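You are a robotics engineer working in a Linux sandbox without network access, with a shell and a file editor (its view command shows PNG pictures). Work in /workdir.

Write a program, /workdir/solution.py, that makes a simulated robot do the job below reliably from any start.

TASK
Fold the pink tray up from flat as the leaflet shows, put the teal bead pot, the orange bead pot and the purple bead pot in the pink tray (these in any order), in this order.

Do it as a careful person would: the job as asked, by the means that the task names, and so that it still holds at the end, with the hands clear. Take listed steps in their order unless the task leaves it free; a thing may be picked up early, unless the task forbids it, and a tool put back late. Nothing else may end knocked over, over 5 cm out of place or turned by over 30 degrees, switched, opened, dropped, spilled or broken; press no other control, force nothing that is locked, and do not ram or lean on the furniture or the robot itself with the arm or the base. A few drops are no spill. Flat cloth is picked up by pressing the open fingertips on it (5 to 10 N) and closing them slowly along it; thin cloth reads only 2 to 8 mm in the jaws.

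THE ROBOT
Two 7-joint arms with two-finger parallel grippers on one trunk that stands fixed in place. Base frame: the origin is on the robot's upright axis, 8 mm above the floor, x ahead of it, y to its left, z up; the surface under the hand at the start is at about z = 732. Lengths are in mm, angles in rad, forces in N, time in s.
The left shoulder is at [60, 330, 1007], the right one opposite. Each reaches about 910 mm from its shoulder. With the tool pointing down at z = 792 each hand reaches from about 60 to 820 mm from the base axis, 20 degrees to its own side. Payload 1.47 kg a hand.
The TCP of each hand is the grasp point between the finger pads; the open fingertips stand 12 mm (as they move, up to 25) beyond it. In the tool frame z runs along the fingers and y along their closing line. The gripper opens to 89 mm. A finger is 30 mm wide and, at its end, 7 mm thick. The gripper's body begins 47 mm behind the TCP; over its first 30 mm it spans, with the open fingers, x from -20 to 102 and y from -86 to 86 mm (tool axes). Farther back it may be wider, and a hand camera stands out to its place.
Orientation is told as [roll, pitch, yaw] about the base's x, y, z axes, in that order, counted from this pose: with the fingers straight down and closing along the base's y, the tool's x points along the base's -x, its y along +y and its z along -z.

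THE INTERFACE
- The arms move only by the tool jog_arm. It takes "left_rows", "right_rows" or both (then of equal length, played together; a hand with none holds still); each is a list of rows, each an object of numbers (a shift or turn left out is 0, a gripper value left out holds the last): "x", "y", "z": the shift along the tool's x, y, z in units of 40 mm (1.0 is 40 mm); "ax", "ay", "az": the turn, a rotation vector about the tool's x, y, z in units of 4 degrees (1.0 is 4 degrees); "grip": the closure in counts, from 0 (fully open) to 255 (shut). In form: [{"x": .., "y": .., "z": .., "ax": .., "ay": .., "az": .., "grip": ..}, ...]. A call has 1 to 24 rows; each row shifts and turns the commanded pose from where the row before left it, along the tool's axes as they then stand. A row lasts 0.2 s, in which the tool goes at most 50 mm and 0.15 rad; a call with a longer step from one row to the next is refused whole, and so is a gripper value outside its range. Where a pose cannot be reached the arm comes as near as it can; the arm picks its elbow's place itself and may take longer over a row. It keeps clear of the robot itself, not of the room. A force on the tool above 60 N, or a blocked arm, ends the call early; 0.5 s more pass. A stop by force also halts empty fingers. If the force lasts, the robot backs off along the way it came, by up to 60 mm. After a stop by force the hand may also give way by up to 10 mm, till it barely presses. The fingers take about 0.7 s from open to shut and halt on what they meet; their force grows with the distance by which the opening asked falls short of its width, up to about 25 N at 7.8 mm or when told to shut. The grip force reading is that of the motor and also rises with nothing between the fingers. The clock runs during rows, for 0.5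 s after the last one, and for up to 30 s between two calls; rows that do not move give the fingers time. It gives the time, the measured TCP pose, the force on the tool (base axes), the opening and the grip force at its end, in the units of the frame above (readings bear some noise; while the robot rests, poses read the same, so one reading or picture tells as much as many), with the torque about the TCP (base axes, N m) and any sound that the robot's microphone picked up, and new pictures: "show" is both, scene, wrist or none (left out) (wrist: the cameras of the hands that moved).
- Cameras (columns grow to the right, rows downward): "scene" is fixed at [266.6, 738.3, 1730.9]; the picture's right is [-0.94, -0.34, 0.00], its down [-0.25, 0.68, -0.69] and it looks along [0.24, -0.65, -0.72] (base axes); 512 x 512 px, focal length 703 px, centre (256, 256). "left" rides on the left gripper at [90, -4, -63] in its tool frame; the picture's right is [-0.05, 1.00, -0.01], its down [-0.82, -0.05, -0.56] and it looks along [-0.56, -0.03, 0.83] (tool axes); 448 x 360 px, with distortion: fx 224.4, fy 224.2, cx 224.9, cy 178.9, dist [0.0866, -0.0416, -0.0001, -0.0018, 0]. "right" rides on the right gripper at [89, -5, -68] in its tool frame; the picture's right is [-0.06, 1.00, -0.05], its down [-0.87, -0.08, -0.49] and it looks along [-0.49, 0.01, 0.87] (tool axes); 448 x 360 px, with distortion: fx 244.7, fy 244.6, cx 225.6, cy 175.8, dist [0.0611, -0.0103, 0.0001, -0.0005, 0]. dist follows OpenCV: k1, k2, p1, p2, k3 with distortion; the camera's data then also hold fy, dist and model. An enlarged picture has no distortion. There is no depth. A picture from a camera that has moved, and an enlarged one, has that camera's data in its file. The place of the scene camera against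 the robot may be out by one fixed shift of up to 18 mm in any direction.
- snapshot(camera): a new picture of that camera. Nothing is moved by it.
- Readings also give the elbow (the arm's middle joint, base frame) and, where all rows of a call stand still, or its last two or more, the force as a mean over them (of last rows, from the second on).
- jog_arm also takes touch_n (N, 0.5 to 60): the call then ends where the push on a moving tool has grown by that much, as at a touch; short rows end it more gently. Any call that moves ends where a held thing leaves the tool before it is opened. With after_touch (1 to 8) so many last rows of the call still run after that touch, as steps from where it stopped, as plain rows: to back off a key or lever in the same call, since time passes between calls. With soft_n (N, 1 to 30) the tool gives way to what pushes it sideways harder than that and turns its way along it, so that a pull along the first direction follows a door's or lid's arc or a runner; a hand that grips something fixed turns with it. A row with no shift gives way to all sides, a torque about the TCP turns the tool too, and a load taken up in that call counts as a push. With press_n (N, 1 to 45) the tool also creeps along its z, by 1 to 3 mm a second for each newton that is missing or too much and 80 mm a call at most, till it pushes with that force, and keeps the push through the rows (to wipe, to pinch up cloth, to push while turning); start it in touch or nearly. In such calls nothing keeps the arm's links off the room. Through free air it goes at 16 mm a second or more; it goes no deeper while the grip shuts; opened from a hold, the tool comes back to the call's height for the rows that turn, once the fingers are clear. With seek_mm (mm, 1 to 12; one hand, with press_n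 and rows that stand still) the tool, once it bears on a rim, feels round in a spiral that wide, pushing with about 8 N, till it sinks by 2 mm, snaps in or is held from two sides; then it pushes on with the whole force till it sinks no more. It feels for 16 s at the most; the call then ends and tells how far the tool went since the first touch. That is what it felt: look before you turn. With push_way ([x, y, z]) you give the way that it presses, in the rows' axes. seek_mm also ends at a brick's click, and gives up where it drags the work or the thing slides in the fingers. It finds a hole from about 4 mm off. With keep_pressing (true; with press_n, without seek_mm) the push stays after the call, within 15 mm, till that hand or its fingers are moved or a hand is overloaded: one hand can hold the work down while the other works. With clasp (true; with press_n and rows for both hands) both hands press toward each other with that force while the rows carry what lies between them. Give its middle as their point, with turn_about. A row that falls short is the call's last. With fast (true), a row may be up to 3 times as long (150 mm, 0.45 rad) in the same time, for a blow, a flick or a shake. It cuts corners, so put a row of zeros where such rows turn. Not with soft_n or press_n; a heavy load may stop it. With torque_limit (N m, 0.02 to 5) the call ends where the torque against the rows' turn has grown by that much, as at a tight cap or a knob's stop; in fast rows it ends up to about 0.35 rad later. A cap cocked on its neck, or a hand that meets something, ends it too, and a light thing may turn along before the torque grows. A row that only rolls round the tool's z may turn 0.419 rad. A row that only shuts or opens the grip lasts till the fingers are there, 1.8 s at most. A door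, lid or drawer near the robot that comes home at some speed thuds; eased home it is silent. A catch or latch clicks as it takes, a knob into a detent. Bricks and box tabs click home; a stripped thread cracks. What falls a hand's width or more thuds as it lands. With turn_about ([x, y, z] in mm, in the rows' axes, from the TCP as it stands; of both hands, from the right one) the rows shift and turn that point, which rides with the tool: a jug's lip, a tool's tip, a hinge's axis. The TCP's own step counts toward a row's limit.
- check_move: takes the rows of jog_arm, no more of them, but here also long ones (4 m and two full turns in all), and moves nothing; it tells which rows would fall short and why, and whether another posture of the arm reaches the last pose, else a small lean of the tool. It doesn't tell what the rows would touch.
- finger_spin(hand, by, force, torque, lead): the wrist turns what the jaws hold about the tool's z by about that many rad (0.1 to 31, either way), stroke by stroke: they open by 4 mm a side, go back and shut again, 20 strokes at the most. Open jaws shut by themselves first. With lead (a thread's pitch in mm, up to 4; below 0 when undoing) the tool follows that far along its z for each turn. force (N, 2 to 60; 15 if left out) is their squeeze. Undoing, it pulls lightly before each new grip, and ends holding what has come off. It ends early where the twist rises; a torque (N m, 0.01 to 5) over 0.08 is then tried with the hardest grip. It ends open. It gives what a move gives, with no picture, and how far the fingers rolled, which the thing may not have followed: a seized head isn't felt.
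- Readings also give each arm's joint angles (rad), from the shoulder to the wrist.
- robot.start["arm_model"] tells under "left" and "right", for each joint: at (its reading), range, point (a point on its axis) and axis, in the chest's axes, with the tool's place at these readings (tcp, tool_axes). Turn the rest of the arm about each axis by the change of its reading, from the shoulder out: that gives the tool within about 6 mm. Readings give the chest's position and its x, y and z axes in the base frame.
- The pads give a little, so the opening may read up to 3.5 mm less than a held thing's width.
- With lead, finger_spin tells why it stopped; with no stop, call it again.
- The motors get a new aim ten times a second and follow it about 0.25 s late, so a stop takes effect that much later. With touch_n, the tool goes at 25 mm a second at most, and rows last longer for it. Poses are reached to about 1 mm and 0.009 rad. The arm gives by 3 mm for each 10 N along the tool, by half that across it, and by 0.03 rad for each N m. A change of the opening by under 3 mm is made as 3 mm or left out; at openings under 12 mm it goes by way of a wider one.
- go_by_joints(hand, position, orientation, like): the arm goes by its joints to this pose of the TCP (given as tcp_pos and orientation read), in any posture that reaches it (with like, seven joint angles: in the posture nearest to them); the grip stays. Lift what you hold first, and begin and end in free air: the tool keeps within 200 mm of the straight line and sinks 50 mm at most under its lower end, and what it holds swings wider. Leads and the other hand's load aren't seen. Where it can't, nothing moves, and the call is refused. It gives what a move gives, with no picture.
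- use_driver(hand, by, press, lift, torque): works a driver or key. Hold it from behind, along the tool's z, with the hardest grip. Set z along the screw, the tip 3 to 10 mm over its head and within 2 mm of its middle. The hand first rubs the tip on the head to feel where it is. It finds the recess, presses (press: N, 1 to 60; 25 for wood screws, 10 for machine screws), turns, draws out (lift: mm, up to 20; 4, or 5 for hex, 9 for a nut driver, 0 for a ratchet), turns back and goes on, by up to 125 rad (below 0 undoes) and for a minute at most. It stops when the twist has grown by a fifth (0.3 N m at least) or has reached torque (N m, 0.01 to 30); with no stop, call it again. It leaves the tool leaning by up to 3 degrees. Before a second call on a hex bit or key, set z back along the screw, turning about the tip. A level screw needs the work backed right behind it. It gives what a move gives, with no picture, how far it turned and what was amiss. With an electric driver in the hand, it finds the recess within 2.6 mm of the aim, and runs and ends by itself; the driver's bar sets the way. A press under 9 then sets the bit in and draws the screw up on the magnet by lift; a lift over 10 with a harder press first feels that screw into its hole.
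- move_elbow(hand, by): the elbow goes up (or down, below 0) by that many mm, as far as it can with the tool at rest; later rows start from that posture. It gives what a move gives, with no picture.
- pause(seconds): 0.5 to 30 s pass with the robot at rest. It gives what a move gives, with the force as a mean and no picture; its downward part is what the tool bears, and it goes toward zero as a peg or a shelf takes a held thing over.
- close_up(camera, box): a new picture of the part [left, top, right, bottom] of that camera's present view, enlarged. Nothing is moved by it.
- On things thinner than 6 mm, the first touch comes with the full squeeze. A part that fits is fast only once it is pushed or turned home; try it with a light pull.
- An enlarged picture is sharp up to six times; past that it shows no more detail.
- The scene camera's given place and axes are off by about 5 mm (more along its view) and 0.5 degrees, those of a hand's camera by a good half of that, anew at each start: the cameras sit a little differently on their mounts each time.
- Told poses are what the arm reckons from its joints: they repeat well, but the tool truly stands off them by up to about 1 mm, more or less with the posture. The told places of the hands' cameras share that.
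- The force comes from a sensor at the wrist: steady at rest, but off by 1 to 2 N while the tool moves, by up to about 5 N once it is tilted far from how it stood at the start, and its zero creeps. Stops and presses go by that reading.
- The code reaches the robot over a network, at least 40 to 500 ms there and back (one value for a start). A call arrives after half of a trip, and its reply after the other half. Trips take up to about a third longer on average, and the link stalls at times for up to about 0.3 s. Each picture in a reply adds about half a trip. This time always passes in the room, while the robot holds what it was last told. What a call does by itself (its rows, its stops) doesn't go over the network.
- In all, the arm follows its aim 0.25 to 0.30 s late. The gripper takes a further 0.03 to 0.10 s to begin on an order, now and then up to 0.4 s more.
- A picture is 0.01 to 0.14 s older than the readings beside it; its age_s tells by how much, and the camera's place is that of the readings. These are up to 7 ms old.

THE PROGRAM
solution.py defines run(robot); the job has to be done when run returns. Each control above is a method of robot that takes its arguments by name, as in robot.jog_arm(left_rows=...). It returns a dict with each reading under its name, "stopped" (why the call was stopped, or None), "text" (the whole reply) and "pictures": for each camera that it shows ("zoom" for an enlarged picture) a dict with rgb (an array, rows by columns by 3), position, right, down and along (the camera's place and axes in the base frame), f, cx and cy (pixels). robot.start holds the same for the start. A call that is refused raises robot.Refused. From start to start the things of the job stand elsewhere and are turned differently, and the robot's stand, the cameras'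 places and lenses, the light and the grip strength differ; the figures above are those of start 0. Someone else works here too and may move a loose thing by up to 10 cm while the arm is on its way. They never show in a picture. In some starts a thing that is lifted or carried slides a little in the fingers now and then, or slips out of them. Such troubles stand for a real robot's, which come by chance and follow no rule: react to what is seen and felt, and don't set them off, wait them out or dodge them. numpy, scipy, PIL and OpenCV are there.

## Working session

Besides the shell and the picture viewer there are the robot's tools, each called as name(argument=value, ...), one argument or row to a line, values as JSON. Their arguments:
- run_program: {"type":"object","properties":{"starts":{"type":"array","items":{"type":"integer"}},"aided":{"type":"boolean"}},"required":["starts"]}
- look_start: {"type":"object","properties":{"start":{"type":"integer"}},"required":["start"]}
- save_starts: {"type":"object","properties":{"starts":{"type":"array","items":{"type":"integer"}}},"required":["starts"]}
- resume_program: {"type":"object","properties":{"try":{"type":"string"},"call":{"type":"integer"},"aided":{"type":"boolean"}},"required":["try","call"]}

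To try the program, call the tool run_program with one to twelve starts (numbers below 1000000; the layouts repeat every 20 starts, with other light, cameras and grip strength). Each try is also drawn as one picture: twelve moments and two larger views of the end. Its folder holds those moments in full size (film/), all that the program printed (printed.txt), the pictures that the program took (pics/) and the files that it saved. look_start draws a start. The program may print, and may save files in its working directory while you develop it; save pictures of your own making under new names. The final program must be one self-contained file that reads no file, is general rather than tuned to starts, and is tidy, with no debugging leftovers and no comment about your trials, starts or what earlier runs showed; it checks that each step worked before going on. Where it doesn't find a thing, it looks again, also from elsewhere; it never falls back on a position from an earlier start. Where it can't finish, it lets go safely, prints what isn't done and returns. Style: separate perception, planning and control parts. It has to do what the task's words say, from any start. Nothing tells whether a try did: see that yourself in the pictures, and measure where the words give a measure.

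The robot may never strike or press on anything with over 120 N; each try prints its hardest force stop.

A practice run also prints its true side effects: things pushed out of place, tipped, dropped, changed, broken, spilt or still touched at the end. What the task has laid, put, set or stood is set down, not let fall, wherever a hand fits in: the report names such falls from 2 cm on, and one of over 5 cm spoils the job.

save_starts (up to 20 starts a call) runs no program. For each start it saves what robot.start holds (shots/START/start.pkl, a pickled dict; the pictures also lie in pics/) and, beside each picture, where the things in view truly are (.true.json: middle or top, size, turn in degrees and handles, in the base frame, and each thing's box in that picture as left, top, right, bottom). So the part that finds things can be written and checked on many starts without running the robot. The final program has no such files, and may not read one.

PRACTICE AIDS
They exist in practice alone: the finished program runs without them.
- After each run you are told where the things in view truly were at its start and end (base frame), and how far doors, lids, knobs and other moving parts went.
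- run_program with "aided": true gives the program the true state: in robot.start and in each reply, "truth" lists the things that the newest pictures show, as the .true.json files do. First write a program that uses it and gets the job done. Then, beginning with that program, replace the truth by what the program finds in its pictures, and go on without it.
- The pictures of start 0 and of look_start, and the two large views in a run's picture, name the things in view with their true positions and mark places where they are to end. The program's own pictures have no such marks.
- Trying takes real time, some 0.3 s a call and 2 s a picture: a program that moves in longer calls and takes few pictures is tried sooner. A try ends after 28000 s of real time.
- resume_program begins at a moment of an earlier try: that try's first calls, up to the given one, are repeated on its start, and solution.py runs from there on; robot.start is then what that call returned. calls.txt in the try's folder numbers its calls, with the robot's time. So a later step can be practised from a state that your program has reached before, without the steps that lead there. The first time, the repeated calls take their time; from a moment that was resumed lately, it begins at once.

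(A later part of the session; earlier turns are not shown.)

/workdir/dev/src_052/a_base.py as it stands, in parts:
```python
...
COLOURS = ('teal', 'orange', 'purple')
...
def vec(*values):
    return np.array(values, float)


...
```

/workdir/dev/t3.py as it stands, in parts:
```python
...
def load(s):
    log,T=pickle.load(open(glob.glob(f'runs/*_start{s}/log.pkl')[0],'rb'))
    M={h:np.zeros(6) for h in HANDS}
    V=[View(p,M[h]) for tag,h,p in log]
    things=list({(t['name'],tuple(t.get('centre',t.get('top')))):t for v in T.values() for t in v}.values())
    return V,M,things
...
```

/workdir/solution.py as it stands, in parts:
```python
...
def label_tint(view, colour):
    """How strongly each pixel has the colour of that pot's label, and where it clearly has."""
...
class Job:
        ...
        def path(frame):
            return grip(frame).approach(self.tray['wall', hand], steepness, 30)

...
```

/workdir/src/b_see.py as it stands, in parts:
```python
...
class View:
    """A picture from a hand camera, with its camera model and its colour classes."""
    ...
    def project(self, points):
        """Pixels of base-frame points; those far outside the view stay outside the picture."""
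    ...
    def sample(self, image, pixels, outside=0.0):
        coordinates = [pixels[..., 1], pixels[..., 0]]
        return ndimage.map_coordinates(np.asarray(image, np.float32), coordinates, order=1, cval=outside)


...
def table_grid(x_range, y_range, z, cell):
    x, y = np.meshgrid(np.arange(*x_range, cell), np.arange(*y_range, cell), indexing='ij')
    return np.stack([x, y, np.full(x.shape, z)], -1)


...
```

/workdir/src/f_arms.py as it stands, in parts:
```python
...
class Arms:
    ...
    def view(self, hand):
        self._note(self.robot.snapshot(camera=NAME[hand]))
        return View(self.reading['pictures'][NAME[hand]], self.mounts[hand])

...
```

```bash
cd /workdir; cat src/c_see.py; cat dev/pic.py; ls runs/062_start113; ls runs/062_start113/pics | tail -20; tail -12 runs/062_start113/calls.txt | cut -c1-250
```

```text
class TableMap:
    """How far each spot of the table is from the things on it, and from its near edge."""
    CORNER, SIZE, CELL = vec(100, -400), vec(900, 1000), 3.0

    def __init__(self, blank, views):
        grid = table_grid(*zip(self.CORNER, self.CORNER + self.SIZE), blank.frame.z, self.CELL)
        seen, bare = np.zeros((2, *grid.shape[:2]))
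        for view in views:
            pixels = view.project(grid)
            seen += view.sample(~ndimage.binary_dilation(view.dark, iterations=4), pixels)
            bare += view.sample(self._bare_table(blank, view), pixels)
        free = ndimage.median_filter(bare > np.maximum(0.4 * seen, 0.5), 7)
        edge = np.where(free.any(axis=0), free.argmax(axis=0), 0)
        middle = int((blank.frame.y - self.CORNER[1]) / self.CELL)
        columns = np.arange(middle - 50, middle + 50)
        slope, offset, *_ = theilslopes(edge[columns], columns)
        inset = (np.arange(len(free))[:, None] - offset - slope * np.arange(len(edge))) * self.CELL
        taken = ~free & (inset > 12)
        self.inset = inset
        self.distance = (ndimage.distance_transform_edt(~taken) - ndimage.distance_transform_edt(taken)) * self.CELL

    @staticmethod
    def _bare_table(blank, view):
        """The blank, and the even grey areas that border on it."""
        slope = ndimage.gaussian_gradient_magnitude(np.log(view.rgb.sum(axis=2)), 1.0)
        areas, _ = ndimage.label((slope < 0.012) & ~view.dark & (np.hypot(view.redness, view.blueness) < 0.14))
        card = blank.silhouette(view) > 0
        border = areas[ndimage.binary_dilation(card, iterations=10) & ~card & (areas > 0)]
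        table = np.isin(areas, np.flatnonzero(np.bincount(border, minlength=1) > 0.15 * len(border)))
        card = ndimage.binary_dilation(card, iterations=2) & ~view.wood & ~view.dark
        return cv2.morphologyEx((table | card).astype(np.uint8), cv2.MORPH_CLOSE, np.ones((9, 9)))

    def _read(self, field, points):
        cells = (np.asarray(points)[..., :2] - self.CORNER) / self.CELL
        return ndimage.map_coordinates(field, np.moveaxis(cells, -1, 0), order=1, mode='nearest')

    def to_things(self, points):
        return self._read(self.distance, points)

    def to_edge(self, points):
        return self._read(self.inset, points)


Board = namedtuple('Board', 'middle axis half_length half_width')


def largest_area(mask):
    areas, count = ndimage.label(mask)
    return areas == 1 + np.bincount(areas.ravel())[1:].argmax() if count else mask


def find_board(table, views, table_z):
    """The wooden board that the pots stand on; None if it isn't in the views."""
    grid = table_grid((150, 900), (-520, 300), table_z + BOARD, 2.0)
    votes = 0
    for view in views:
        votes = votes + view.sample(1.0 * view.wood - 1.0 * (view.neutral | view.pink), view.project(grid))
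    wood = ndimage.binary_opening((votes > 0.5) & (table.to_edge(grid) > 8), iterations=2)
    points = grid[largest_area(ndimage.binary_closing(wood, iterations=12))][:, :2]
    if len(points) < 1500:
        return None
    middle, sides, angle = cv2.minAreaRect(points.astype(np.float32))
    angle += 90 * (sides[1] > sides[0])
    return Board(vec(*middle, table_z), vec(cos(angle % 180), sin(angle % 180), 0), max(sides) / 2, min(sides) / 2)


def label_tint(view, colour):
    """How strongly each pixel has the colour of that pot's label, and where it clearly has."""
    red, blue = view.redness, view.blueness
    if colour == 'teal':
        return -red, (red < -0.25) & (blue > 0.5 * red) & (blue < -0.4 * red) & ~view.dark
    if colour == 'purple':
        return blue, (blue > 0.2) & (red > 0.3 * blue) & (red < 1.6 * blue) & ~view.dark
    warmth = red - blue
    wood = view.wood & (view.rgb[..., 0] > view.table_level)
    return warmth, (warmth > (np.median(warmth[wood]) + 0.35 if wood.sum() > 5000 else 0.75)) & (blue < -0.35) & ~view.dark


def find_lid(colour, views, near, reach, heights):
    """The middle of that pot's lid, within reach of near and between the heights; None if it isn't there."""
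    tints, masks = zip(*(label_tint(view, colour) for view in views))
    distance = np.hypot(*np.mgrid[-24:25:2, -24:25:2])
    label, rim = distance < 16, (distance > 20) & (distance < 24)
    best = (0, None)
    for height in np.arange(heights[0], heights[1] + 1, 3.0):
        grid = table_grid(near[0] + vec(-reach, reach), near[1] + vec(-reach, reach), height, 2.0)
        cover, seen = 0, 0
        for view, mask in zip(views, masks):
            pixels = view.project(grid)
            cover, seen = cover + view.sample(mask, pixels), seen + view.sample(~view.dark, pixels)
        score = cv2.filter2D(cover / np.maximum(seen, 1), -1, label / label.sum() - rim / rim.sum())
        if score.max() > best[0]:
            best = (score.max(), grid[np.unravel_index(score.argmax(), score.shape)])
    if best[0] < 0.4:
        return None
    spokes = np.array([(cos(angle), sin(angle), 0) for angle in range(0, 360, 8)])

    def blur(circle):
        """Less, the more the tint drops across the circle."""
        middle = vec(*circle[:2], np.clip(circle[2], *heights))
        rings = middle + (circle[3] + vec(-1.2, 1.2))[:, None, None] * spokes
        return sum(np.tanh(np.diff(view.sample(tint, view.project(rings)), axis=0) * 3).sum()
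                   for view, tint in zip(views, tints))

    starts = [np.r_[best[1], radius] + np.vstack([np.zeros(4), np.eye(4)]) for radius in (16, 18)]
    fits = [minimize(blur, start[0], method='Nelder-Mead', options={'initial_simplex': start, 'xatol': 0.05, 'fatol': 0.01})
            for start in starts]
    circle = min(fits, key=lambda fit: fit.fun).x
    return vec(*circle[:2], np.clip(circle[2], *heights))

import sys,pickle,numpy as np,cv2
ims=[]
for a in sys.argv[1:]:
    run,ns=a.split(':'); log=pickle.load(open(f'/workdir/runs/{run}/views.pkl','rb'))
    for n in ns.split(','):
        n,*i=n.split('.'); l=[l for l in log if l[1]==int(n)][0]
        for k,(p,m) in enumerate(l[4]):
            if i and k!=int(i[0]): continue
            im=np.ascontiguousarray(np.array(p['rgb'],np.uint8)[...,::-1]); cv2.putText(im,f'{run[-3:]}:{n}.{k}',(4,14),0,.5,(0,255,255)); ims.append(im)
c=min(3,len(ims))
while len(ims)%c: ims.append(ims[0]*0)
cv2.imwrite('/workdir/dev/m.png',np.vstack([np.hstack(ims[i:i+c]) for i in range(0,len(ims),c)]))
calls.txt
film
film.png
pics
printed.txt
solution.py
views.pkl
423_right.json
423_right.png
425_right.json
425_right.png
429_right.json
429_right.png
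430_left.json
430_left.png
440_right.json
440_right.png
441_left.json
441_left.png
448_right.json
448_right.png
452_right.json
452_right.png
456_right.json
456_right.png
461_right.json
461_right.png
405 670.9 s go_by_joints
406 671.7 s jog_arm
407 671.9 s snapshot
408 672.8 s jog_arm
409 674.9 s go_by_joints
410 676.5 s jog_arm
411 676.6 s snapshot
412 677.7 s jog_arm
413 680.3 s jog_arm
414 681.4 s jog_arm
415 682.2 s jog_arm
416 683.1 s jog_arm
```

```bash
cd /workdir; cat src/d_plan.py
```

```text
# ======================================================================================
# Planning: poses and paths of the hands
# ======================================================================================

def upright(heading):
    """The tool's axes with the fingers straight down and the camera standing out toward heading."""
    return rot_z(heading) @ rot_x(180)


def heading_of(pose):
    return np.degrees(np.arctan2(pose.R[1, 0], pose.R[0, 0]))


def fingertips(width=0.0):
    """The point between the fingertips, in the tool's axes."""
    return vec(0, 0, np.interp(width, [0, 18.6, 44, 68, OPEN], [24.7, 25.3, 23.9, 19.7, 12.5]))


def place(frame, point, axes, width=None, tool_point=None):
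    """The pose that puts a point of the tool, by default the fingertips, on a point of the frame."""
    axes = rot_z(frame.yaw) @ axes
    tool_point = fingertips(width or 0) if tool_point is None else tool_point
    return Pose(frame.to_base(point) - axes @ tool_point, axes, width)


def raised(pose, by):
    return pose._replace(p=pose.p + vec(0, 0, by))


def backed(pose, by):
    return pose._replace(p=pose.p - by * pose.R[:, 2])


class Segment:
    """A straight move of a hand, in which its camera never swings past its own shoulder."""

    def __init__(self, hand, start, end):
        self.start, self.end = start, end
        self.headings = [wrap(heading_of(pose) + 35 * hand) - 35 * hand for pose in (start, end)]
        self.lean, last_lean = (pose.R @ upright(heading).T for pose, heading in zip((start, end), self.headings))
        self.turn = Rotation.from_matrix(last_lean @ self.lean.T).as_rotvec()

    def rows_needed(self, step):
        turn = abs(self.headings[1] - self.headings[0]) + np.degrees(np.linalg.norm(self.turn))
        return int(np.ceil(max(np.linalg.norm(self.end.p - self.start.p) / step, turn / min(step / 2, 7.5), 1)))

    def at(self, share):
        heading = self.headings[0] + share * (self.headings[1] - self.headings[0])
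        axes = Rotation.from_rotvec(share * self.turn).as_matrix() @ self.lean @ upright(heading)
        return Pose(self.start.p + share * (self.end.p - self.start.p), axes, self.end.width)


HOME = {RIGHT: Pose(vec(450, -230, 1120), upright(-90), OPEN), LEFT: Pose(vec(470, 300, 1120), upright(90), OPEN)}


def posture(hand, pose):
    """Rough joint angles for a pose, with the elbow up and a little outward, and the wrist unwound."""
    wrist = pose.p - 250 * pose.R[:, 2] - SHOULDER * (1, hand, 1)
    bearing = np.degrees(np.arctan2(wrist[1], wrist[0]))
    return np.radians([-hand * bearing - 10, 15, 10, 115, 0, 55, hand * wrap(heading_of(pose) - bearing)]).tolist()


def survey_poses(frame, swing):
    """Both cameras over the blank; swing turns them from outward (90) through forward (0)."""
    x = min(frame.x - 30 + 110 * cos(swing), 590)
    return {hand: Pose(vec(x, frame.y + (150 + 20 * sin(swing)) * hand, frame.z + 250), upright(swing * hand), OPEN)
            for hand in HANDS}


def lookout(frame, hand, height=170):
    """Where a hand waits over its end of the tray, with the whole tray in view."""
    return place(frame, (0, 140 * hand, height), upright(90 * hand), OPEN)


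def base_pose(frame, height):
    """The left hand's shut fingers over the blank's base."""
    return place(frame._replace(yaw=0), (0, 40, height), upright(90), 0)


def notch_pose(frame, hand, diagonal, height, slack=0.0):
    """Shut fingers in the notch between an ear and the end flap, on the blank's diagonal (1 or -1)."""
    point = (hand * diagonal * (63 + slack), hand * (149 + slack), height)
    return place(frame, point, rot_x(6 * hand) @ upright(-90 * hand), 0, fingertips() + vec(FINGER_HALF, 0, 0))


class Peel:
    """The right hand walks its fingers under the near edge and turns the blank up like a page.

    The left hand meanwhile pins the far wall, whose crease is the page's spine.
    """
    Y, WIDTH, SPAN, SHOVE = -50.0, 50.0, 2 * WALL_X + WALL, 15.0
    FIRST, SECOND = vec(FINGER_HALF, -27, 23), vec(FINGER_HALF, 27, 23)      # leading corners of the fingers

    def __init__(self, frame):
        self.frame = frame

    def pin(self, height):
        return place(self.frame, (93, self.Y, height), rot_y(15) @ upright(90), 0)

    def first(self, lift, advance, roll=0.0, skew=0.0):
        point = (WALL_X - self.SPAN + advance, self.Y + 27, lift)
        return place(self.frame, point, rot_z(skew) @ rot_x(roll) @ upright(0), self.WIDTH, self.FIRST)

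    def second(self, lift, advance, roll, skew, lean, depth=7.5):
        point = (WALL_X - np.sqrt(self.SPAN ** 2 - lift ** 2) + advance, self.Y - 27, lift)
        axes = rot_y(-lean) @ rot_z(skew) @ rot_x(roll) @ upright(0)
        return place(self.frame, point, axes, self.WIDTH, self.SECOND - vec(0, 0, depth))

    def butt(self):
        """The first finger comes against the card's edge."""
        return [self.first(-0.7, advance, -0.5, -2.5) for advance in (-4, 3)]

    def walk(self):
        """The first finger drags the edge up; the second takes it over and leans under it.

        Friction carries the edge, so the hand keeps shoving the blank on under the pin.
        """
        drag = np.linspace((-0.7, 3, -0.5, -2.5), (9, 6.6, 8, -2.5), 7)[1:]
        hand_over = [(9, 7.3, 8, -1.2), (9, 8, 8, 0), (9, 8, 8, 1.2), (9, 8, 8, 2.5)]
        scoop = np.linspace((9, 10.4, 8, 2.5, 0), (38, self.SHOVE, 0, 2.5, 35), 9)[1:]
        return [self.first(*step) for step in (*drag, *hand_over)] + [self.second(*step) for step in scoop]

    def turn(self):
        """Up, back down, and out from under the edge."""
        steps = [(15, 0, 35, 7.5), (25, -2, 42, 9), (35, -2, 45, 14), (48, -2, 42, 18), (58, -2, 42, 18),
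                 (72, -2, 42, 18), (55, -2, 42, 18), (35, -2, 42, 14), (28, -33, 35, 14)]
        return [self.second(self.SPAN * sin(angle), self.SHOVE + advance, 0, 0, lean, depth)
                for angle, advance, lean, depth in steps]


class WallGrip:
    """A hand's grip on its long wall: the left hand has the far wall, the right hand the near one."""
    Y, DEPTH = 55.0, 24.0

    def __init__(self, frame, hand, tilt, heading):
        """The hand tilts toward its own end of the tray, in the plane of the wall."""
        self.frame, self.hand = frame, hand
        self.axes = rot_x(-tilt * hand) @ upright(heading)

    def at(self, angle, depth=DEPTH, width=None, page=0.0):
        """The fingertips that far from the crease, on a wall at that angle to the table."""
        swing = 2 * WALL_X * vec(1 - cos(page), 0, sin(page))
        crease = vec(self.hand * WALL_X, self.hand * self.Y, CARD / 2) + swing
        axes = rot_y(self.hand * (90 - angle)) @ self.axes
        return place(self.frame, crease, axes, width, fingertips() + vec(0, 0, depth))

    def approach(self, angle, steepness, width, page=0.0):
        """Onto the wall's top edge and on to the grip, with the hand no flatter than steepness."""
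        grip = self.at(max(angle, steepness), width=width, page=page)
        on_edge = self.at(angle, WALL, page=page)
        on_edge = grip._replace(p=on_edge.p + (on_edge.R - grip.R) @ fingertips())
        return [backed(on_edge, 45), on_edge, grip]

    def swing(self, start, end):
        return [self.at(angle) for angle in np.linspace(start, end, int(abs(end - start) / 7) + 2)]

    def tipped(self, angle, pitch):
        """The grip with the tray tipped up about the flap's tip at this hand's end, and lifted by as much as it sags."""
        pose, pivot = self.at(angle), self.frame.to_base((0, self.hand * (END_Y + FLAP), 0))
        turn = rot_z(self.frame.yaw) @ rot_x(-self.hand * pitch) @ rot_z(-self.frame.yaw)
        return raised(Pose(pivot + turn @ (pose.p - pivot), turn @ pose.R), 1.2 * pitch)


def ear_path(tray, wall, end, sweep):
    """Shut fingers come down outside an ear and push it round by sweep."""
    crease = vec(wall * (WALL_X + 38 * cos(tray['wall', wall])), end * EAR_Y, 27)
    first = max(tray['ear', wall, end], 0)
    path = []
    for angle in [first - 20, *np.linspace(first, sweep, 16)]:
        along, outward = vec(-wall * sin(angle), end * cos(angle), 0), vec(wall * cos(angle), end * sin(angle), 0)
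        standoff = np.abs(outward) @ vec(11, FINGER_HALF, 0) + CARD / 2
        path.append(place(tray.frame, crease + 28 * along + standoff * outward, rot_x(-10 * end) @ upright(90 * end), 0))
    return path


class EndFold:
    """The moves that fold an end. They are laid out in a section whose x points into the tray."""
    PITCHES = np.linspace(0, 9, 7)   # the tray is tipped up through these, so that a hand gets under the flap

    def __init__(self, frame, end):
        self.section, self.end = frame.turned(-90 * end), end

    def _scoop(self, x, z, lean, pitch=0.0):
        """The leading corners of both fingers at a point, counted from the crease of the tipped tray."""
        crease = vec(-END_Y, 0, 0) + (2 * END_Y + FLAP) * vec(1 - cos(pitch), 0, sin(pitch))
        return place(self.section, crease + (x, 0, z), rot_y(-lean) @ upright(0), 50, vec(FINGER_HALF, 0, 23))

    def _behind_outer_wall(self, angle, lean, pitch=0.0):
        return self._scoop(-40 * cos(angle) - CARD / 2, 40 * sin(angle), lean, pitch)

    def reach_under(self):
        """Under the flap of the tipped tray, and in past the top creases, which may be the softer ones."""
        steps = ((-116, 55, 33), (-113, -12, 33), (-88, -12, 33), (-80, 5, 40), (-70, 21, 45), (-42, 1, 45))
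        return [self._scoop(*step, self.PITCHES[-1]) for step in steps]

    def prop(self):
        """Bears the outer wall while the tray comes down again."""
        return [self._behind_outer_wall(40 - 4 * pitch, 45, pitch) for pitch in self.PITCHES[::-1]]

    def stand_up(self):
        """Pushes the outer wall upright, and comes away again."""
        steps = ((50, 42), (60, 38), (70, 34), (80, 30), (90, 30), (90, 30), (70, 34), (45, 42))
        return [self._behind_outer_wall(*step) for step in steps] + [self._scoop(-95, 40, 33)]

    def _inner_finger(self, x, z, width, lean=0.0, depth=0.0):
        """The pad of the finger nearer the tray's middle at a point of the section."""
        pad = fingertips(width) + vec(0, self.end * width / 2, -depth)
        return place(self.section, (x, 0, z), rot_y(-lean) @ upright(90 * self.end), width, pad)

    def push_upright(self, rest):
        """Shut fingers come down outside the flap and carry its tip up from the angle of rest."""
        def under_tip(angle, standoff=0.0):
            depth = min(8 + 0.3 * angle, FLAP * sin(angle) - 3)
            x = -END_Y - (FLAP + 4) * cos(angle) - 3 - 0.15 * depth - standoff
            return self._inner_finger(x, FLAP * sin(angle), 0, np.interp(angle, (30, 80), (20, 0)), depth)

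        outside = under_tip(rest, 20)
        return [raised(outside, 55), outside] + [under_tip(angle) for angle in np.linspace(rest, 90, 8)]

    def bend_rim(self):
        """Pushes right beside the two top creases; from farther out, only the softer one would bend."""
        steps = [(-3, 13, 0), (1, 11.5, 0), (4, 9, 0), (5.5, 6, 0), (6, 6, 20), (6, 6, 20), (8, 3, 20), (9.5, 0, 20),
                 (9.5, -8, 20), (9.5, -8, 20), (9.5, -8, 20), (10, 4, 20)]
        return [self._inner_finger(x - END_Y, z + WALL + CARD / 2, width) for x, z, width in steps]

    def gather(self):
        """The outer finger stands up an end that was rolled before and has sprung open."""
        steps = [(-46, 95, 84), (-46, 22, 84), (-16, 30, 84)] + [(-6, 43, width) for width in range(84, 41, -6)]
        return [self._inner_finger(x - END_Y + width, z, width) for x, z, width in steps]

    def roll(self):
        """One finger rolls the inner wall down over the ears while the other backs the outer wall."""
        path = []
        for angle in (165, 180, 195, 210, 220, 230, 240, 250, 260):
            distance = np.interp(angle, (180, 250), (31, 35))
            x = RIM - distance * cos(angle) - CARD / 2 * sin(angle)
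            z = WALL + distance * sin(angle) + CARD / 2 * (1 - cos(angle))
            path.append(self._inner_finger(x - END_Y, z, x + (8 if angle < 200 else 2)))
        return path

    def astride(self, inset, height, width):
        """The fingers on both sides of the end, their middle inset from its crease."""
        return place(self.section, (inset - END_Y, 0, height), upright(90 * self.end), width, fingertips())


def ear_clamp(frame, angle, lift):
    """The left fingertips over the top edges of the left ears, with the far wall at that angle.

    As the wall rises they also draw its ear in, which would else press the end flap down.
    """
    inset, height = 18.0, 43.3
    x, z = WALL_X + height * cos(angle) - inset * sin(angle), CARD / 2 + height * sin(angle) + inset * cos(angle)
    return place(frame, (x - (WALL_X - inset), EAR_Y + 0.25 * (90 - angle), z + lift), upright(90), 2 * (WALL_X - inset))
```

```bash
cd /workdir; python3 dev/pic.py 062_start113:392,411.1
```

```text
(no output)
```

View /workdir/dev/m.png

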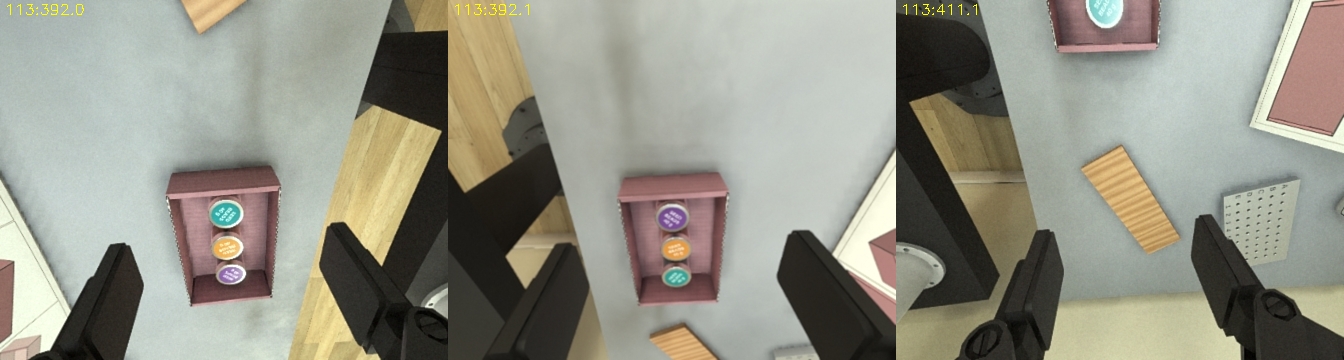

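```bash
cd /workdir; sed -n 1,75p src/b_see.py; cat > dev/o1.py <<'E'
import sys,pickle,glob,numpy as np
sys.path.insert(0,'/workdir')
import solution as S
np.set_printoptions(precision=2,suppress=True)
log=pickle.load(open('/workdir/runs/062_start113/views.pkl','rb'))
for l in log:
    if l[0]=='lid' and l[2]=='orange' and l[1] in(392,293):
        for p,m in l[4]:
            v=S.View(p,m); w,mask=S.label_tint(v,'orange'); wood=v.wood&(v.rgb[...,0]>v.table_level)
            print(l[1],'wood',wood.sum(),np.median(w[wood]))
            for pot in l[5]:
                g=np.array(pot)+[(x,y,0) for x in range(-14,15,2) for y in range(-14,15,2) if np.hypot(x,y)<15]
                px=v.project(g); print('   ',pot,np.percentile(v.sample(w,px),[10,50,90]),np.percentile(v.sample(v.blueness,px),[10,50,90]),np.percentile(v.sample(v.redness,px),[10,50,90]),v.sample(mask,px).mean())
E
python3 dev/o1.py
```

```text
# ======================================================================================
# Perception
# ======================================================================================

class View:
    """A picture from a hand camera, with its camera model and its colour classes."""

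    def __init__(self, picture, mount):
        self.picture = picture
        self.mount = mount           # shift and turn of the camera on its bracket; shared per hand
        self.rgb = cv2.GaussianBlur(np.asarray(picture['rgb'], np.float32), (0, 0), 0.7) + 4
        self.height, self.width = self.rgb.shape[:2]
        self._classify()

    def _classify(self):
        red, green, blue = np.moveaxis(self.rgb, 2, 0)
        redness, blueness = np.log(red / green), np.log(blue / green)
        burnt = red > 253            # overexposed, so redder than it reads
        grey = (green > 70) & ~burnt & (np.abs(redness) < 0.14) & (np.abs(blueness) < 0.2)
        if grey.any():               # colours count from the table's, which takes out the cast
            redness -= np.median(redness[grey])
            blueness -= np.median(blueness[grey])
        self.table_level = np.median(green[grey]) if grey.any() else 150.0
        self.redness, self.blueness = redness, blueness
        self.dark = self.rgb.max(axis=2) < 0.45 * self.table_level
        self.pink = (~self.dark & (redness > np.where(burnt, 0.07, 0.11))
                     & (blueness > -0.35 * redness) & (blueness < 0.6 * redness))
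        self.neutral = ~self.dark & ~self.pink & (np.hypot(redness, blueness) < 0.11)
        self.wood = ~self.dark & (redness > 0.05) & (blueness < -0.2)
        self.vote = np.where(self.pink, 1, np.where(self.dark | burnt & self.neutral, 0, -1)).astype(np.float32)

    def placement(self):
        """The camera's position, and its axes as rows."""
        axes = np.array([self.picture[key] for key in ('right', 'down', 'along')], float)
        position = np.array(self.picture['position'], float) + self.mount[:3] @ axes
        return position, cv2.Rodrigues(np.radians(self.mount[3:]))[0] @ axes

    def project(self, points):
        """Pixels of base-frame points; those far outside the view stay outside the picture."""
        position, axes = self.placement()
        local = (np.asarray(points, float) - position) @ axes.T
        depth = np.maximum(local[..., 2], 1e-3)
        x, y = np.clip(local[..., 0] / depth, -8, 8), np.clip(local[..., 1] / depth, -8, 8)
        k1, k2, p1, p2, k3 = self.picture.get('dist', (0, 0, 0, 0, 0))
        r2 = np.minimum(x * x + y * y, 2.0)
        radial = 1 + r2 * (k1 + r2 * (k2 + r2 * k3))
        u = x * radial + 2 * p1 * x * y + p2 * (r2 + 2 * x * x)
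        v = y * radial + p1 * (r2 + 2 * y * y) + 2 * p2 * x * y
        f = self.picture['f']
        return np.stack([self.picture['cx'] + f * u, self.picture['cy'] + self.picture.get('fy', f) * v], -1) - 0.5

    def contains(self, pixels, margin=0):
        return np.all((pixels >= margin) & (pixels <= vec(self.width, self.height) - 1 - margin), axis=-1)

    def sample(self, image, pixels, outside=0.0):
        coordinates = [pixels[..., 1], pixels[..., 0]]
        return ndimage.map_coordinates(np.asarray(image, np.float32), coordinates, order=1, cval=outside)


class Tray:
    """The tray's frame and the angles of its creases (0 is flat, 90 is folded).

    Creases are named ('wall', wall), ('ear', wall, end), ('outer', end) and ('roll', end), which
    stands for each of the two along the top of an end. 'page' is how far the base is turned up
    while the far wall lies on the table.
    """

    def __init__(self, frame, angles=None):
        self.frame = frame
        self.angles = dict(angles or {})

    def __getitem__(self, crease):
        return self.angles.get(crease, 0.0)

    def changed(self, angles=None, frame=None):
293 wood 2088 0.5892228
    [552.0, -315.0, 779.0] [-0.75 -0.56 -0.45] [-0.03 -0.01  0.  ] [-0.76 -0.59 -0.45] 0.0
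    [510.0, -233.0, 779.0] [0.66 0.9  1.17] [-0.78 -0.57 -0.41] [0.25 0.33 0.39] 0.7038234
    [470.0, -173.0, 779.0] [-0.14 -0.1  -0.07] [0.28 0.4  0.54] [0.21 0.29 0.4 ] 0.0
293 wood 4060 0.50543463
    [552.0, -315.0, 779.0] [-0.88 -0.64 -0.45] [-0.02  0.    0.01] [-0.88 -0.65 -0.45] 0.0
    [510.0, -233.0, 779.0] [0.63 1.01 1.31] [-0.87 -0.63 -0.37] [0.27 0.37 0.44] 0.7400775
    [470.0, -173.0, 779.0] [-0.17 -0.12 -0.06] [0.24 0.43 0.57] [0.18 0.31 0.41] 0.0
392 wood 13831 0.4677161
    [476.0, 65.0, 769.0] [-1.   -0.72 -0.42] [-0.    0.    0.01] [-1.   -0.72 -0.42] 0.0
    [478.0, 121.0, 769.0] [0.47 0.64 0.9 ] [-0.59 -0.41 -0.3 ] [0.17 0.24 0.32] 0.20987928
    [476.0, 173.0, 769.0] [-0.12 -0.07 -0.04] [0.19 0.24 0.43] [0.14 0.18 0.31] 0.0
392 wood 5560 0.46207634
    [476.0, 65.0, 769.0] [-0.77 -0.56 -0.42] [-0.05 -0.03 -0.02] [-0.8  -0.59 -0.45] 0.0
    [478.0, 121.0, 769.0] [0.56 0.78 1.07] [-0.68 -0.46 -0.32] [0.24 0.32 0.39] 0.4546586
    [476.0, 173.0, 769.0] [-0.19 -0.15 -0.1 ] [0.28 0.44 0.61] [0.18 0.28 0.42] 0.0
```

```bash
cd /workdir; cat > dev/o2.py <<'E'
import sys,pickle,glob,numpy as np,os
out=[]
for f in sorted(glob.glob('/workdir/runs/*/views.pkl')):
    try: log=pickle.load(open(f,'rb'))
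    except Exception as e: continue
    ls=[l for l in log if isinstance(l,tuple) and isinstance(l[0],str) and l[0]=='lid']
    if ls: print(f.split('/')[3],len(ls),end='; '); out+=[(f.split('/')[3],)+l[1:] for l in ls]
pickle.dump(out,open('/workdir/dev/lids.pkl','wb')); print(len(out))
E
python3 dev/o2.py; nproc; ls shots | wc -l; ls shots/0; grep -n "orange" dev/*.py | cut -c1-100 | head
```

```text
047_start103 6; 051_start106 9; 051_start107 9; 051_start111 9; 051_start115 14; 051_start116 23; 062_start108 12; 062_start109 12; 062_start113 18; 062_start114 12; 062_start117 12; 136
2
30
pics
start.pkl
dev/o1.py:7:    if l[0]=='lid' and l[2]=='orange' and l[1] in(392,293):
dev/o1.py:9:            v=S.View(p,m); w,mask=S.label_tint(v,'orange'); wood=v.wood&(v.rgb[...,0]>v.
dev/t7.py:8:    for c in ('teal','orange','purple'):
dev/t7.py:14:    for c,col in (('teal',(0,255,0)),('orange',(0,0,255)),('purple',(255,0,0))): im[lab
```

```bash
cd /workdir; cat runs/062_start116/printed.txt | cut -c1-220 | tail -42
```

```text
   14 see [611.4  17.3 -24.4] 0.98  | err[-2.6 -3.7  0.6] 
   17 feel_level 1 21.5 
17 survey
   35 see [617.   23.3 -24.8] 0.95  | err[3.  2.3 0.2] 
   35 see [617.   20.3 -24.9] 0.97  | err[ 3.  -0.7  0.1] 
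   35 board (array([ 535.5, -240.8]), array([-0.1,  1. ]), 130, 43) [536.0, -242.0, 747.0]
35 free_blank
35 slide_blank
   41 see [615.1  20.9 -24.7] 0.92  | err[ 1.1 -0.1  0.3] 
   44 feel_level -1 5.9 
   46 feel_level 1 6.4 
   54 see [609.4  95.3 -24.6] 0.95  | err[1.4 0.3 0.4] 
   65 board (array([ 536.5, -185.3]), array([-0.1,  1. ]), 130, 39) [536.0, -186.0, 747.0]
   71 feel_level 1 6.7 
   81 see [609.5  95.  -24.9] 1.00  | err[1.5 0.  0.1] 
   92 board (array([ 538.2, -238.6]), array([-0.1,  1. ]), 130, 39) [537.0, -240.0, 746.0]
92 slide_blank
   98 see [608.6  94.  -24.8] 0.99  | err[ 0.6 -1.   0.2] 
   101 feel_level -1 5.9 
   103 feel_level 1 6.5 
   112 see [555.9 108.6   0.9] 1.00  | err[ 0.9  0.6 -0.1] 
112 turn_page
   118 see [555.2 107.6   0.9] 1.00  | err[ 0.2 -0.4 -0.1] 
   121 feel_level 1 6.5 
   124 feel_level -1 5.5 
   135 see [567.3 107.3   1.2] 0.98 p29 | err[-5.7 -0.7  0.2] wf29
   140 grip -1 2.1 
Stopped: the left hand fell short of its goal. Not done: fold up the long walls; fold in the left ears; fold in the right ears; raise the right end; raise the left end; roll the ends over and lock them; put the pots in.
                                                                                                                                                                                                                            
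```

```bash
cd /workdir; tail -10 runs/062_start116/calls.txt; cat dev/kin.py | head -60
```

```text
136 273.7 s jog_arm
137 276.9 s go_by_joints
138 278.0 s jog_arm
139 280.3 s jog_arm
140 281.9 s jog_arm
141 284.0 s jog_arm
142 285.8 s jog_arm
143 287.1 s jog_arm
144 288.5 s jog_arm
145 289.7 s jog_arm
import pickle,glob,numpy as np
exec(''.join(open(f).read() for f in sorted(glob.glob('/workdir/src/*.py'))))
Rot=Rotation
np.set_printoptions(precision=2,suppress=True,linewidth=200)
src=open('/workdir/dev/lib0.py').read(); exec(src[src.index('class Kin'):src.index('def _joints')])
S0=pickle.load(open('/workdir/shots/0/start.pkl','rb')); K={h:Kin(S0,NAME[h]) for h in HANDS}
```

View /workdir/runs/062_start116/film.png

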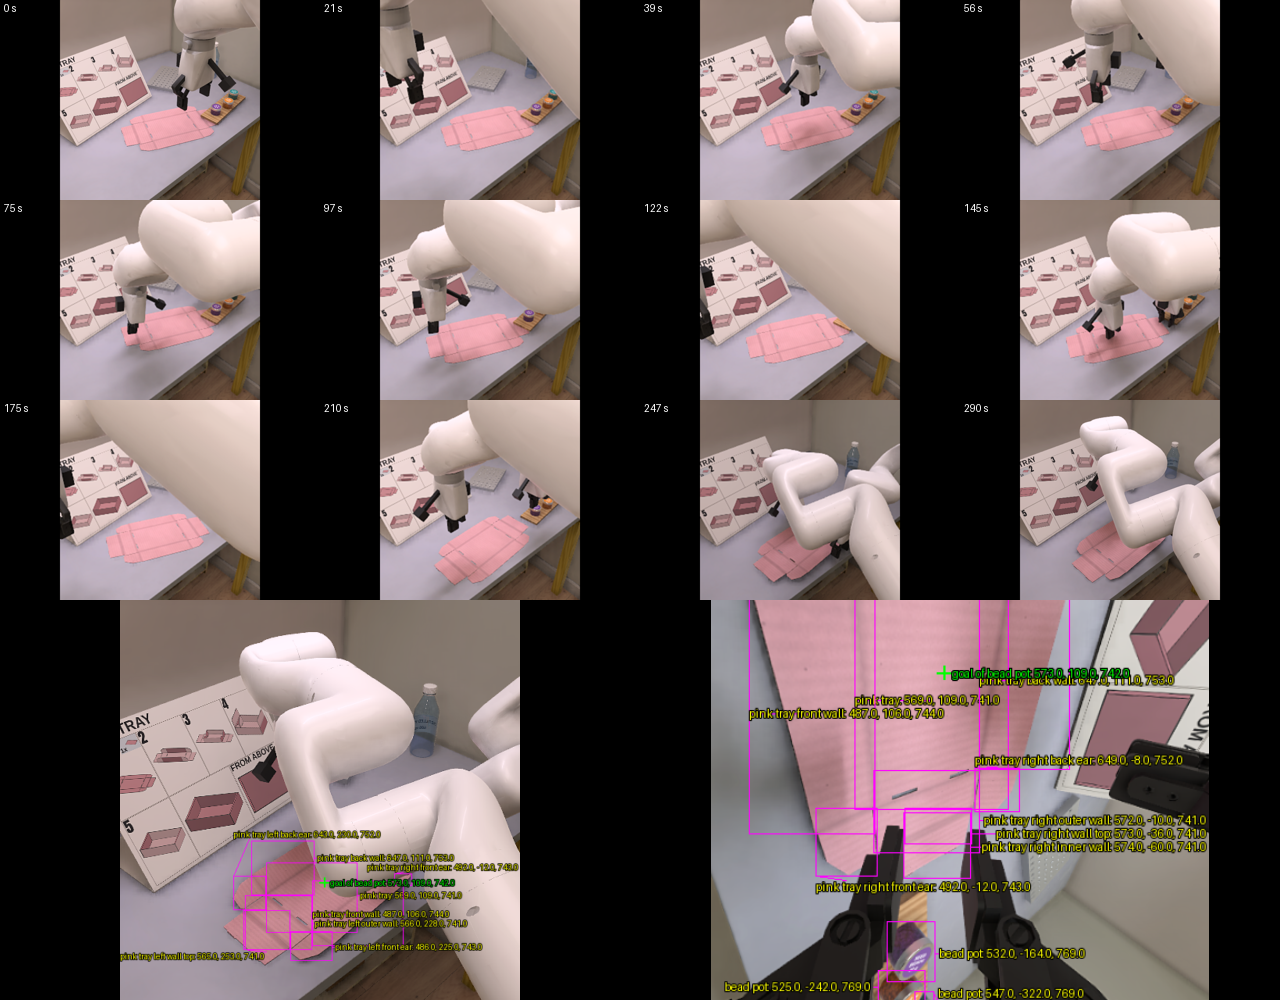

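```bash
cd /workdir; cat > dev/o3.py <<'E'
import sys,pickle,glob,numpy as np
exec(''.join(open(f).read() for f in sorted(glob.glob('/workdir/src/*.py'))))
np.set_printoptions(precision=2,suppress=True,linewidth=200)
L=pickle.load(open('/workdir/dev/lids.pkl','rb'))
def tint(view,colour):
    red, blue = view.redness, view.blueness
    if colour=='teal': t,h=-red,(blue > 0.5 * red) & (blue < -0.4 * red)
    elif colour=='purple': t,h=1.5*blue,(red > 0.3 * blue) & (red < 1.6 * blue)
    else: t,h=red-blue,(red>-0.2*blue)&(red<-1.2*blue)
    return np.clip(t,0,1.2)*(h&~view.dark)
distance = np.hypot(*np.mgrid[-24:25:2, -24:25:2])
label, rim = distance < 16, (distance > 20) & (distance < 24)
label=label/label.sum(); rim=rim/rim.sum()
done=set(); out=[]
for run,n,c,(near,reach,heights),vs,pots in L:
    if (run,n) in done or not pots: continue
    done.add((run,n)); views=[View(p,m) for p,m in vs]
    res={c:[] for c in COLOURS}; T={c:[tint(v,c) for v in views] for c in COLOURS}
    for h in np.arange(heights[0],heights[1]+1,3.):
        grid = table_grid(near[0] + vec(-reach, reach), near[1] + vec(-reach, reach), h, 2.0)
        px=[v.project(grid) for v in views]; seen=np.maximum(sum(v.sample(~v.dark,p) for v,p in zip(views,px)),1)
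        for c in COLOURS:
            t=sum(v.sample(x,p) for v,x,p in zip(views,T[c],px))/seen
            m=cv2.filter2D(t,-1,rim); s=np.sqrt(np.maximum(cv2.filter2D(t*t,-1,rim)-m*m,0))
            res[c].append(cv2.filter2D(t,-1,label)-m-s)
    d=np.array([np.linalg.norm(grid[...,:2]-p[:2],axis=-1) for p in pots])
    for c in COLOURS:
        sc=np.max(res[c],0); at=sorted([sc[x<8].max() if (x<8).any() else -1 for x in d])
        off=np.where(d.min(0)>30,sc,0); i=np.unravel_index(off.argmax(),off.shape)
        out.append((run,n,c,len(views),at,off.max(),grid[i][:2]))
pickle.dump(out,open('/workdir/dev/o3.pkl','wb'))
for c in COLOURS:
    o=[x for x in out if x[2]==c]
    print(c,'true',np.sort([x[4][-1] for x in o]))
    print(' false',[(x[0][-3:],x[1],round(float(x[5]),2),x[6].round()) for x in sorted(o,key=lambda x:-x[5])[:6]])
E
time python3 dev/o3.py
```

```text
teal true [-1.    0.    0.    0.    0.    0.    0.    0.    0.    0.    0.    0.    0.    0.    0.    0.    0.    0.    0.    0.    0.    0.    0.    0.    0.    0.    0.    0.    0.    0.    0.    0.    0.
  0.    0.    0.    0.    0.    0.    0.    0.    0.    0.    0.    0.    0.    0.12  0.21  0.22  0.43  0.44  0.48  0.5   0.53  0.56  0.56  0.56  0.57  0.58  0.58  0.58  0.58  0.58  0.59  0.59  0.6
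  0.6   0.61  0.61  0.61  0.61  0.61  0.61  0.62  0.62  0.62  0.63  0.63  0.63  0.64  0.64  0.64  0.65  0.65  0.65  0.66  0.66  0.67  0.68  0.68  0.7   0.7   0.7   0.71  0.73  0.73  0.73  0.73  0.75
  0.75  0.77  0.79  0.82  0.83]
 false [('116', 392, 0.43, array([ 636., -271.])), ('116', 314, 0.41, array([ 636., -272.])), ('116', 363, 0.4, array([ 638., -272.])), ('116', 383, 0.38, array([ 637., -270.])), ('116', 373, 0.38, array([ 637., -271.])), ('116', 353, 0.37, array([ 636., -269.]))]
orange true [-1.   -0.35 -0.33 -0.3  -0.28 -0.27 -0.26 -0.26 -0.22 -0.22 -0.21 -0.19 -0.19 -0.18 -0.18 -0.17 -0.15 -0.14 -0.09 -0.09 -0.08 -0.07 -0.05 -0.03 -0.02 -0.    0.01  0.02  0.07  0.16  0.2   0.22  0.24
  0.24  0.27  0.27  0.27  0.28  0.3   0.31  0.32  0.32  0.34  0.35  0.36  0.36  0.38  0.4   0.4   0.4   0.4   0.4   0.41  0.41  0.41  0.41  0.41  0.42  0.43  0.43  0.43  0.43  0.43  0.44  0.45  0.46
  0.47  0.47  0.47  0.47  0.49  0.49  0.49  0.49  0.51  0.53  0.54  0.55  0.56  0.58  0.58  0.59  0.59  0.6   0.62  0.65  0.65  0.68  0.68  0.68  0.69  0.69  0.69  0.7   0.7   0.7   0.7   0.71  0.71
  0.72  0.73  0.73  0.76  0.77]
 false [('109', 305, 0.34, array([ 540., -240.])), ('109', 303, 0.32, array([ 538., -251.])), ('108', 360, 0.3, array([260., 172.])), ('115', 294, 0.3, array([ 542., -100.])), ('111', 285, 0.29, array([ 422., -105.])), ('117', 303, 0.27, array([ 479., -197.]))]
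purple true [-1.    0.    0.    0.    0.    0.    0.    0.    0.    0.    0.    0.    0.    0.    0.    0.    0.    0.    0.    0.    0.    0.    0.    0.    0.    0.    0.    0.    0.    0.    0.    0.    0.
  0.    0.    0.    0.01  0.02  0.21  0.22  0.24  0.25  0.26  0.28  0.29  0.3   0.31  0.31  0.32  0.32  0.33  0.34  0.34  0.36  0.43  0.44  0.45  0.46  0.48  0.48  0.49  0.49  0.49  0.51  0.51  0.52
  0.52  0.53  0.53  0.53  0.54  0.54  0.55  0.55  0.55  0.56  0.56  0.57  0.58  0.58  0.58  0.58  0.59  0.59  0.6   0.61  0.61  0.61  0.61  0.61  0.62  0.62  0.62  0.62  0.62  0.63  0.63  0.64  0.64
  0.65  0.66  0.68  0.7   0.72]
 false [('115', 276, 0.36, array([ 527., -388.])), ('103', 225, 0.25, array([ 625., -274.])), ('107', 307, 0.23, array([ 580., -350.])), ('108', 323, 0.19, array([ 401., -348.])), ('116', 336, 0.12, array([ 703., -138.])), ('106', 326, 0.11, array([ 417., -427.]))]
real	0m17.968s
user	0m17.702s
sys	0m0.251s
```

```bash
cd /workdir; cat > dev/o4.py <<'E'
import sys,pickle,glob,numpy as np
exec(''.join(open(f).read() for f in sorted(glob.glob('/workdir/src/*.py'))))
L=pickle.load(open('/workdir/dev/lids.pkl','rb')); out=pickle.load(open('/workdir/dev/o3.pkl','rb'))
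rows=[]
for c,k in (('teal',(0,6,7,8,9,10)),('orange',range(6)),('orange',range(6,12)),('purple',range(6))):
    o=sorted([x for x in out if x[2]==c],key=lambda x:-x[5]); row=[]
    for i in k:
        x=o[i]; l=[l for l in L if l[:2]==x[:2]][0]; ims=[]
        for p,m in (l[4]*2)[:2]:
            v=View(p,m); u=v.project(np.r_[x[6],np.mean(l[3][2])])
            im=cv2.getRectSubPix(np.array(p['rgb'],np.uint8),(56,56),tuple(map(float,u))); ims.append(cv2.resize(im,(112,112))[...,::-1])
        im=np.ascontiguousarray(np.hstack(ims)); cv2.putText(im,f'{x[0][:3]} {x[0][-3:]}:{x[1]} {x[5]:.2f} v{x[3]}',(2,12),0,.4,(0,0,255)); row.append(im)
    rows.append(np.hstack(row))
cv2.imwrite('/workdir/dev/m.png',np.vstack(rows))
E
python3 dev/o4.py
```

```text
(no output)
```

View /workdir/dev/m.png

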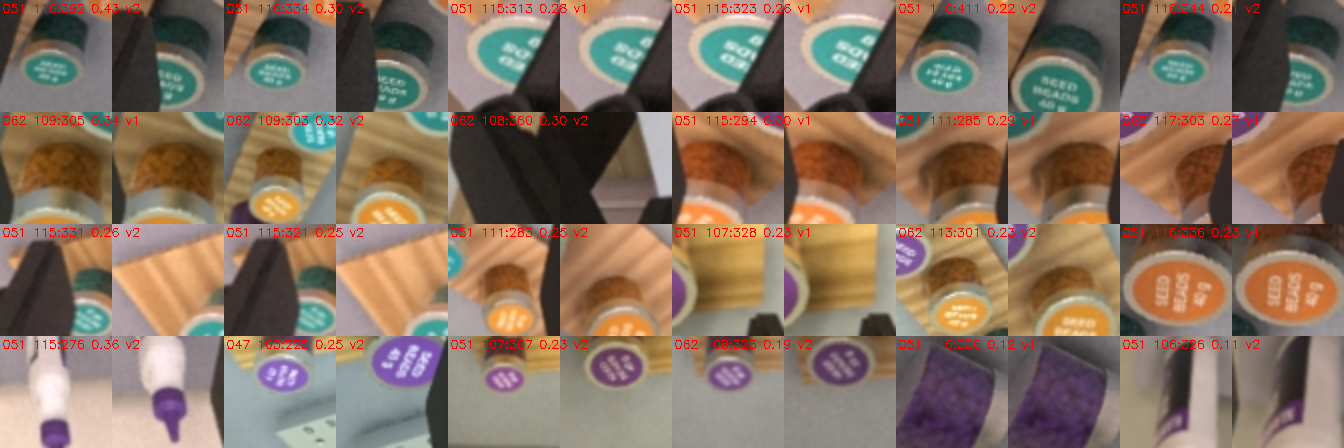

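```bash
cd /workdir; python3 - <<'E'
s=open('dev/o3.py').read()
a=s.index("            m=cv2.filter2D(t,-1,rim)"); b=s.index("    d=np.array([np.linalg")
s=s[:a]+"            res[c].append(ring_score(t))\n"+s[b:]
s=s.replace("done=set();","""def ring_score(t):
    padded=np.pad(t,11)
    def at(angle,r):
        i,j=(11+round(r/2*f(angle)) for f in (cos,sin))
        return padded[i:i+len(t),j:j+t.shape[1]]
    drops=[np.maximum(at(a,12),at(a,15))-K*np.min([at(a,r) for r in (18,20,22)],0) for a in range(0,360,20)]
    return np.sort(drops,0)[Q]
K,Q=float(sys.argv[1]),int(sys.argv[2])
done=set();""")
s=s.replace("np.sort([x[4][-1] for x in o]))","(lambda a:(len(a),a[:14],np.median(a)))(np.sort([x[4][-1] for x in o if x[4][-1]>0.03])))")
s=s.replace("x[6].round()) for","x[3]) for")
open('dev/o3.py','w').write(s)
E
(python3 dev/o3.py 1.0 2 > /tmp/a.txt &  python3 dev/o3.py 1.3 3 >/tmp/b.txt; wait); cat /tmp/a.txt /tmp/b.txt
```

```text
teal true (51, array([0.43, 0.44, 0.48, 0.51, 0.55, 0.55, 0.6 , 0.62, 0.64, 0.66, 0.67, 0.69, 0.69, 0.69], dtype=float32), np.float32(0.7471381))
 false [('116', 324, 0.42, 2), ('116', 344, 0.41, 2), ('116', 334, 0.4, 2), ('116', 383, 0.39, 2), ('116', 392, 0.39, 2), ('116', 363, 0.39, 2)]
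orange true (75, array([0.33, 0.4 , 0.43, 0.49, 0.51, 0.52, 0.54, 0.55, 0.57, 0.57, 0.59, 0.59, 0.61, 0.62], dtype=float32), np.float32(0.79008937))
 false [('109', 305, 0.4, 1), ('107', 290, 0.38, 1), ('115', 294, 0.35, 1), ('115', 276, 0.33, 2), ('116', 344, 0.33, 2), ('111', 275, 0.33, 2)]
purple true (64, array([0.1 , 0.1 , 0.11, 0.12, 0.21, 0.22, 0.27, 0.28, 0.28, 0.3 , 0.31, 0.31, 0.32, 0.33], dtype=float32), np.float32(0.6328472))
 false [('103', 225, 0.32, 2), ('107', 307, 0.25, 2), ('108', 323, 0.21, 2), ('107', 280, 0.16, 2), ('109', 323, 0.12, 2), ('115', 276, 0.07, 2)]
teal true (51, array([0.44, 0.48, 0.5 , 0.51, 0.55, 0.59, 0.62, 0.65, 0.66, 0.68, 0.69, 0.69, 0.69, 0.7 ], dtype=float32), np.float32(0.7700174))
 false [('116', 383, 0.46, 2), ('116', 324, 0.45, 2), ('116', 344, 0.43, 2), ('116', 353, 0.42, 2), ('116', 334, 0.41, 2), ('116', 392, 0.4, 2)]
orange true (75, array([0.23, 0.27, 0.37, 0.38, 0.4 , 0.41, 0.44, 0.46, 0.47, 0.49, 0.51, 0.52, 0.53, 0.57], dtype=float32), np.float32(0.7000587))
 false [('111', 275, 0.37, 2), ('117', 303, 0.36, 1), ('115', 276, 0.35, 2), ('111', 283, 0.35, 2), ('114', 324, 0.35, 1), ('114', 304, 0.34, 1)]
purple true (63, array([0.11, 0.11, 0.12, 0.25, 0.25, 0.26, 0.26, 0.27, 0.27, 0.29, 0.29, 0.31, 0.35, 0.37], dtype=float32), np.float32(0.66637623))
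 false [('103', 225, 0.31, 2), ('107', 307, 0.27, 2), ('108', 323, 0.19, 2), ('109', 323, 0.1, 2), ('107', 280, 0.1, 2), ('116', 324, 0.09, 2)]
```

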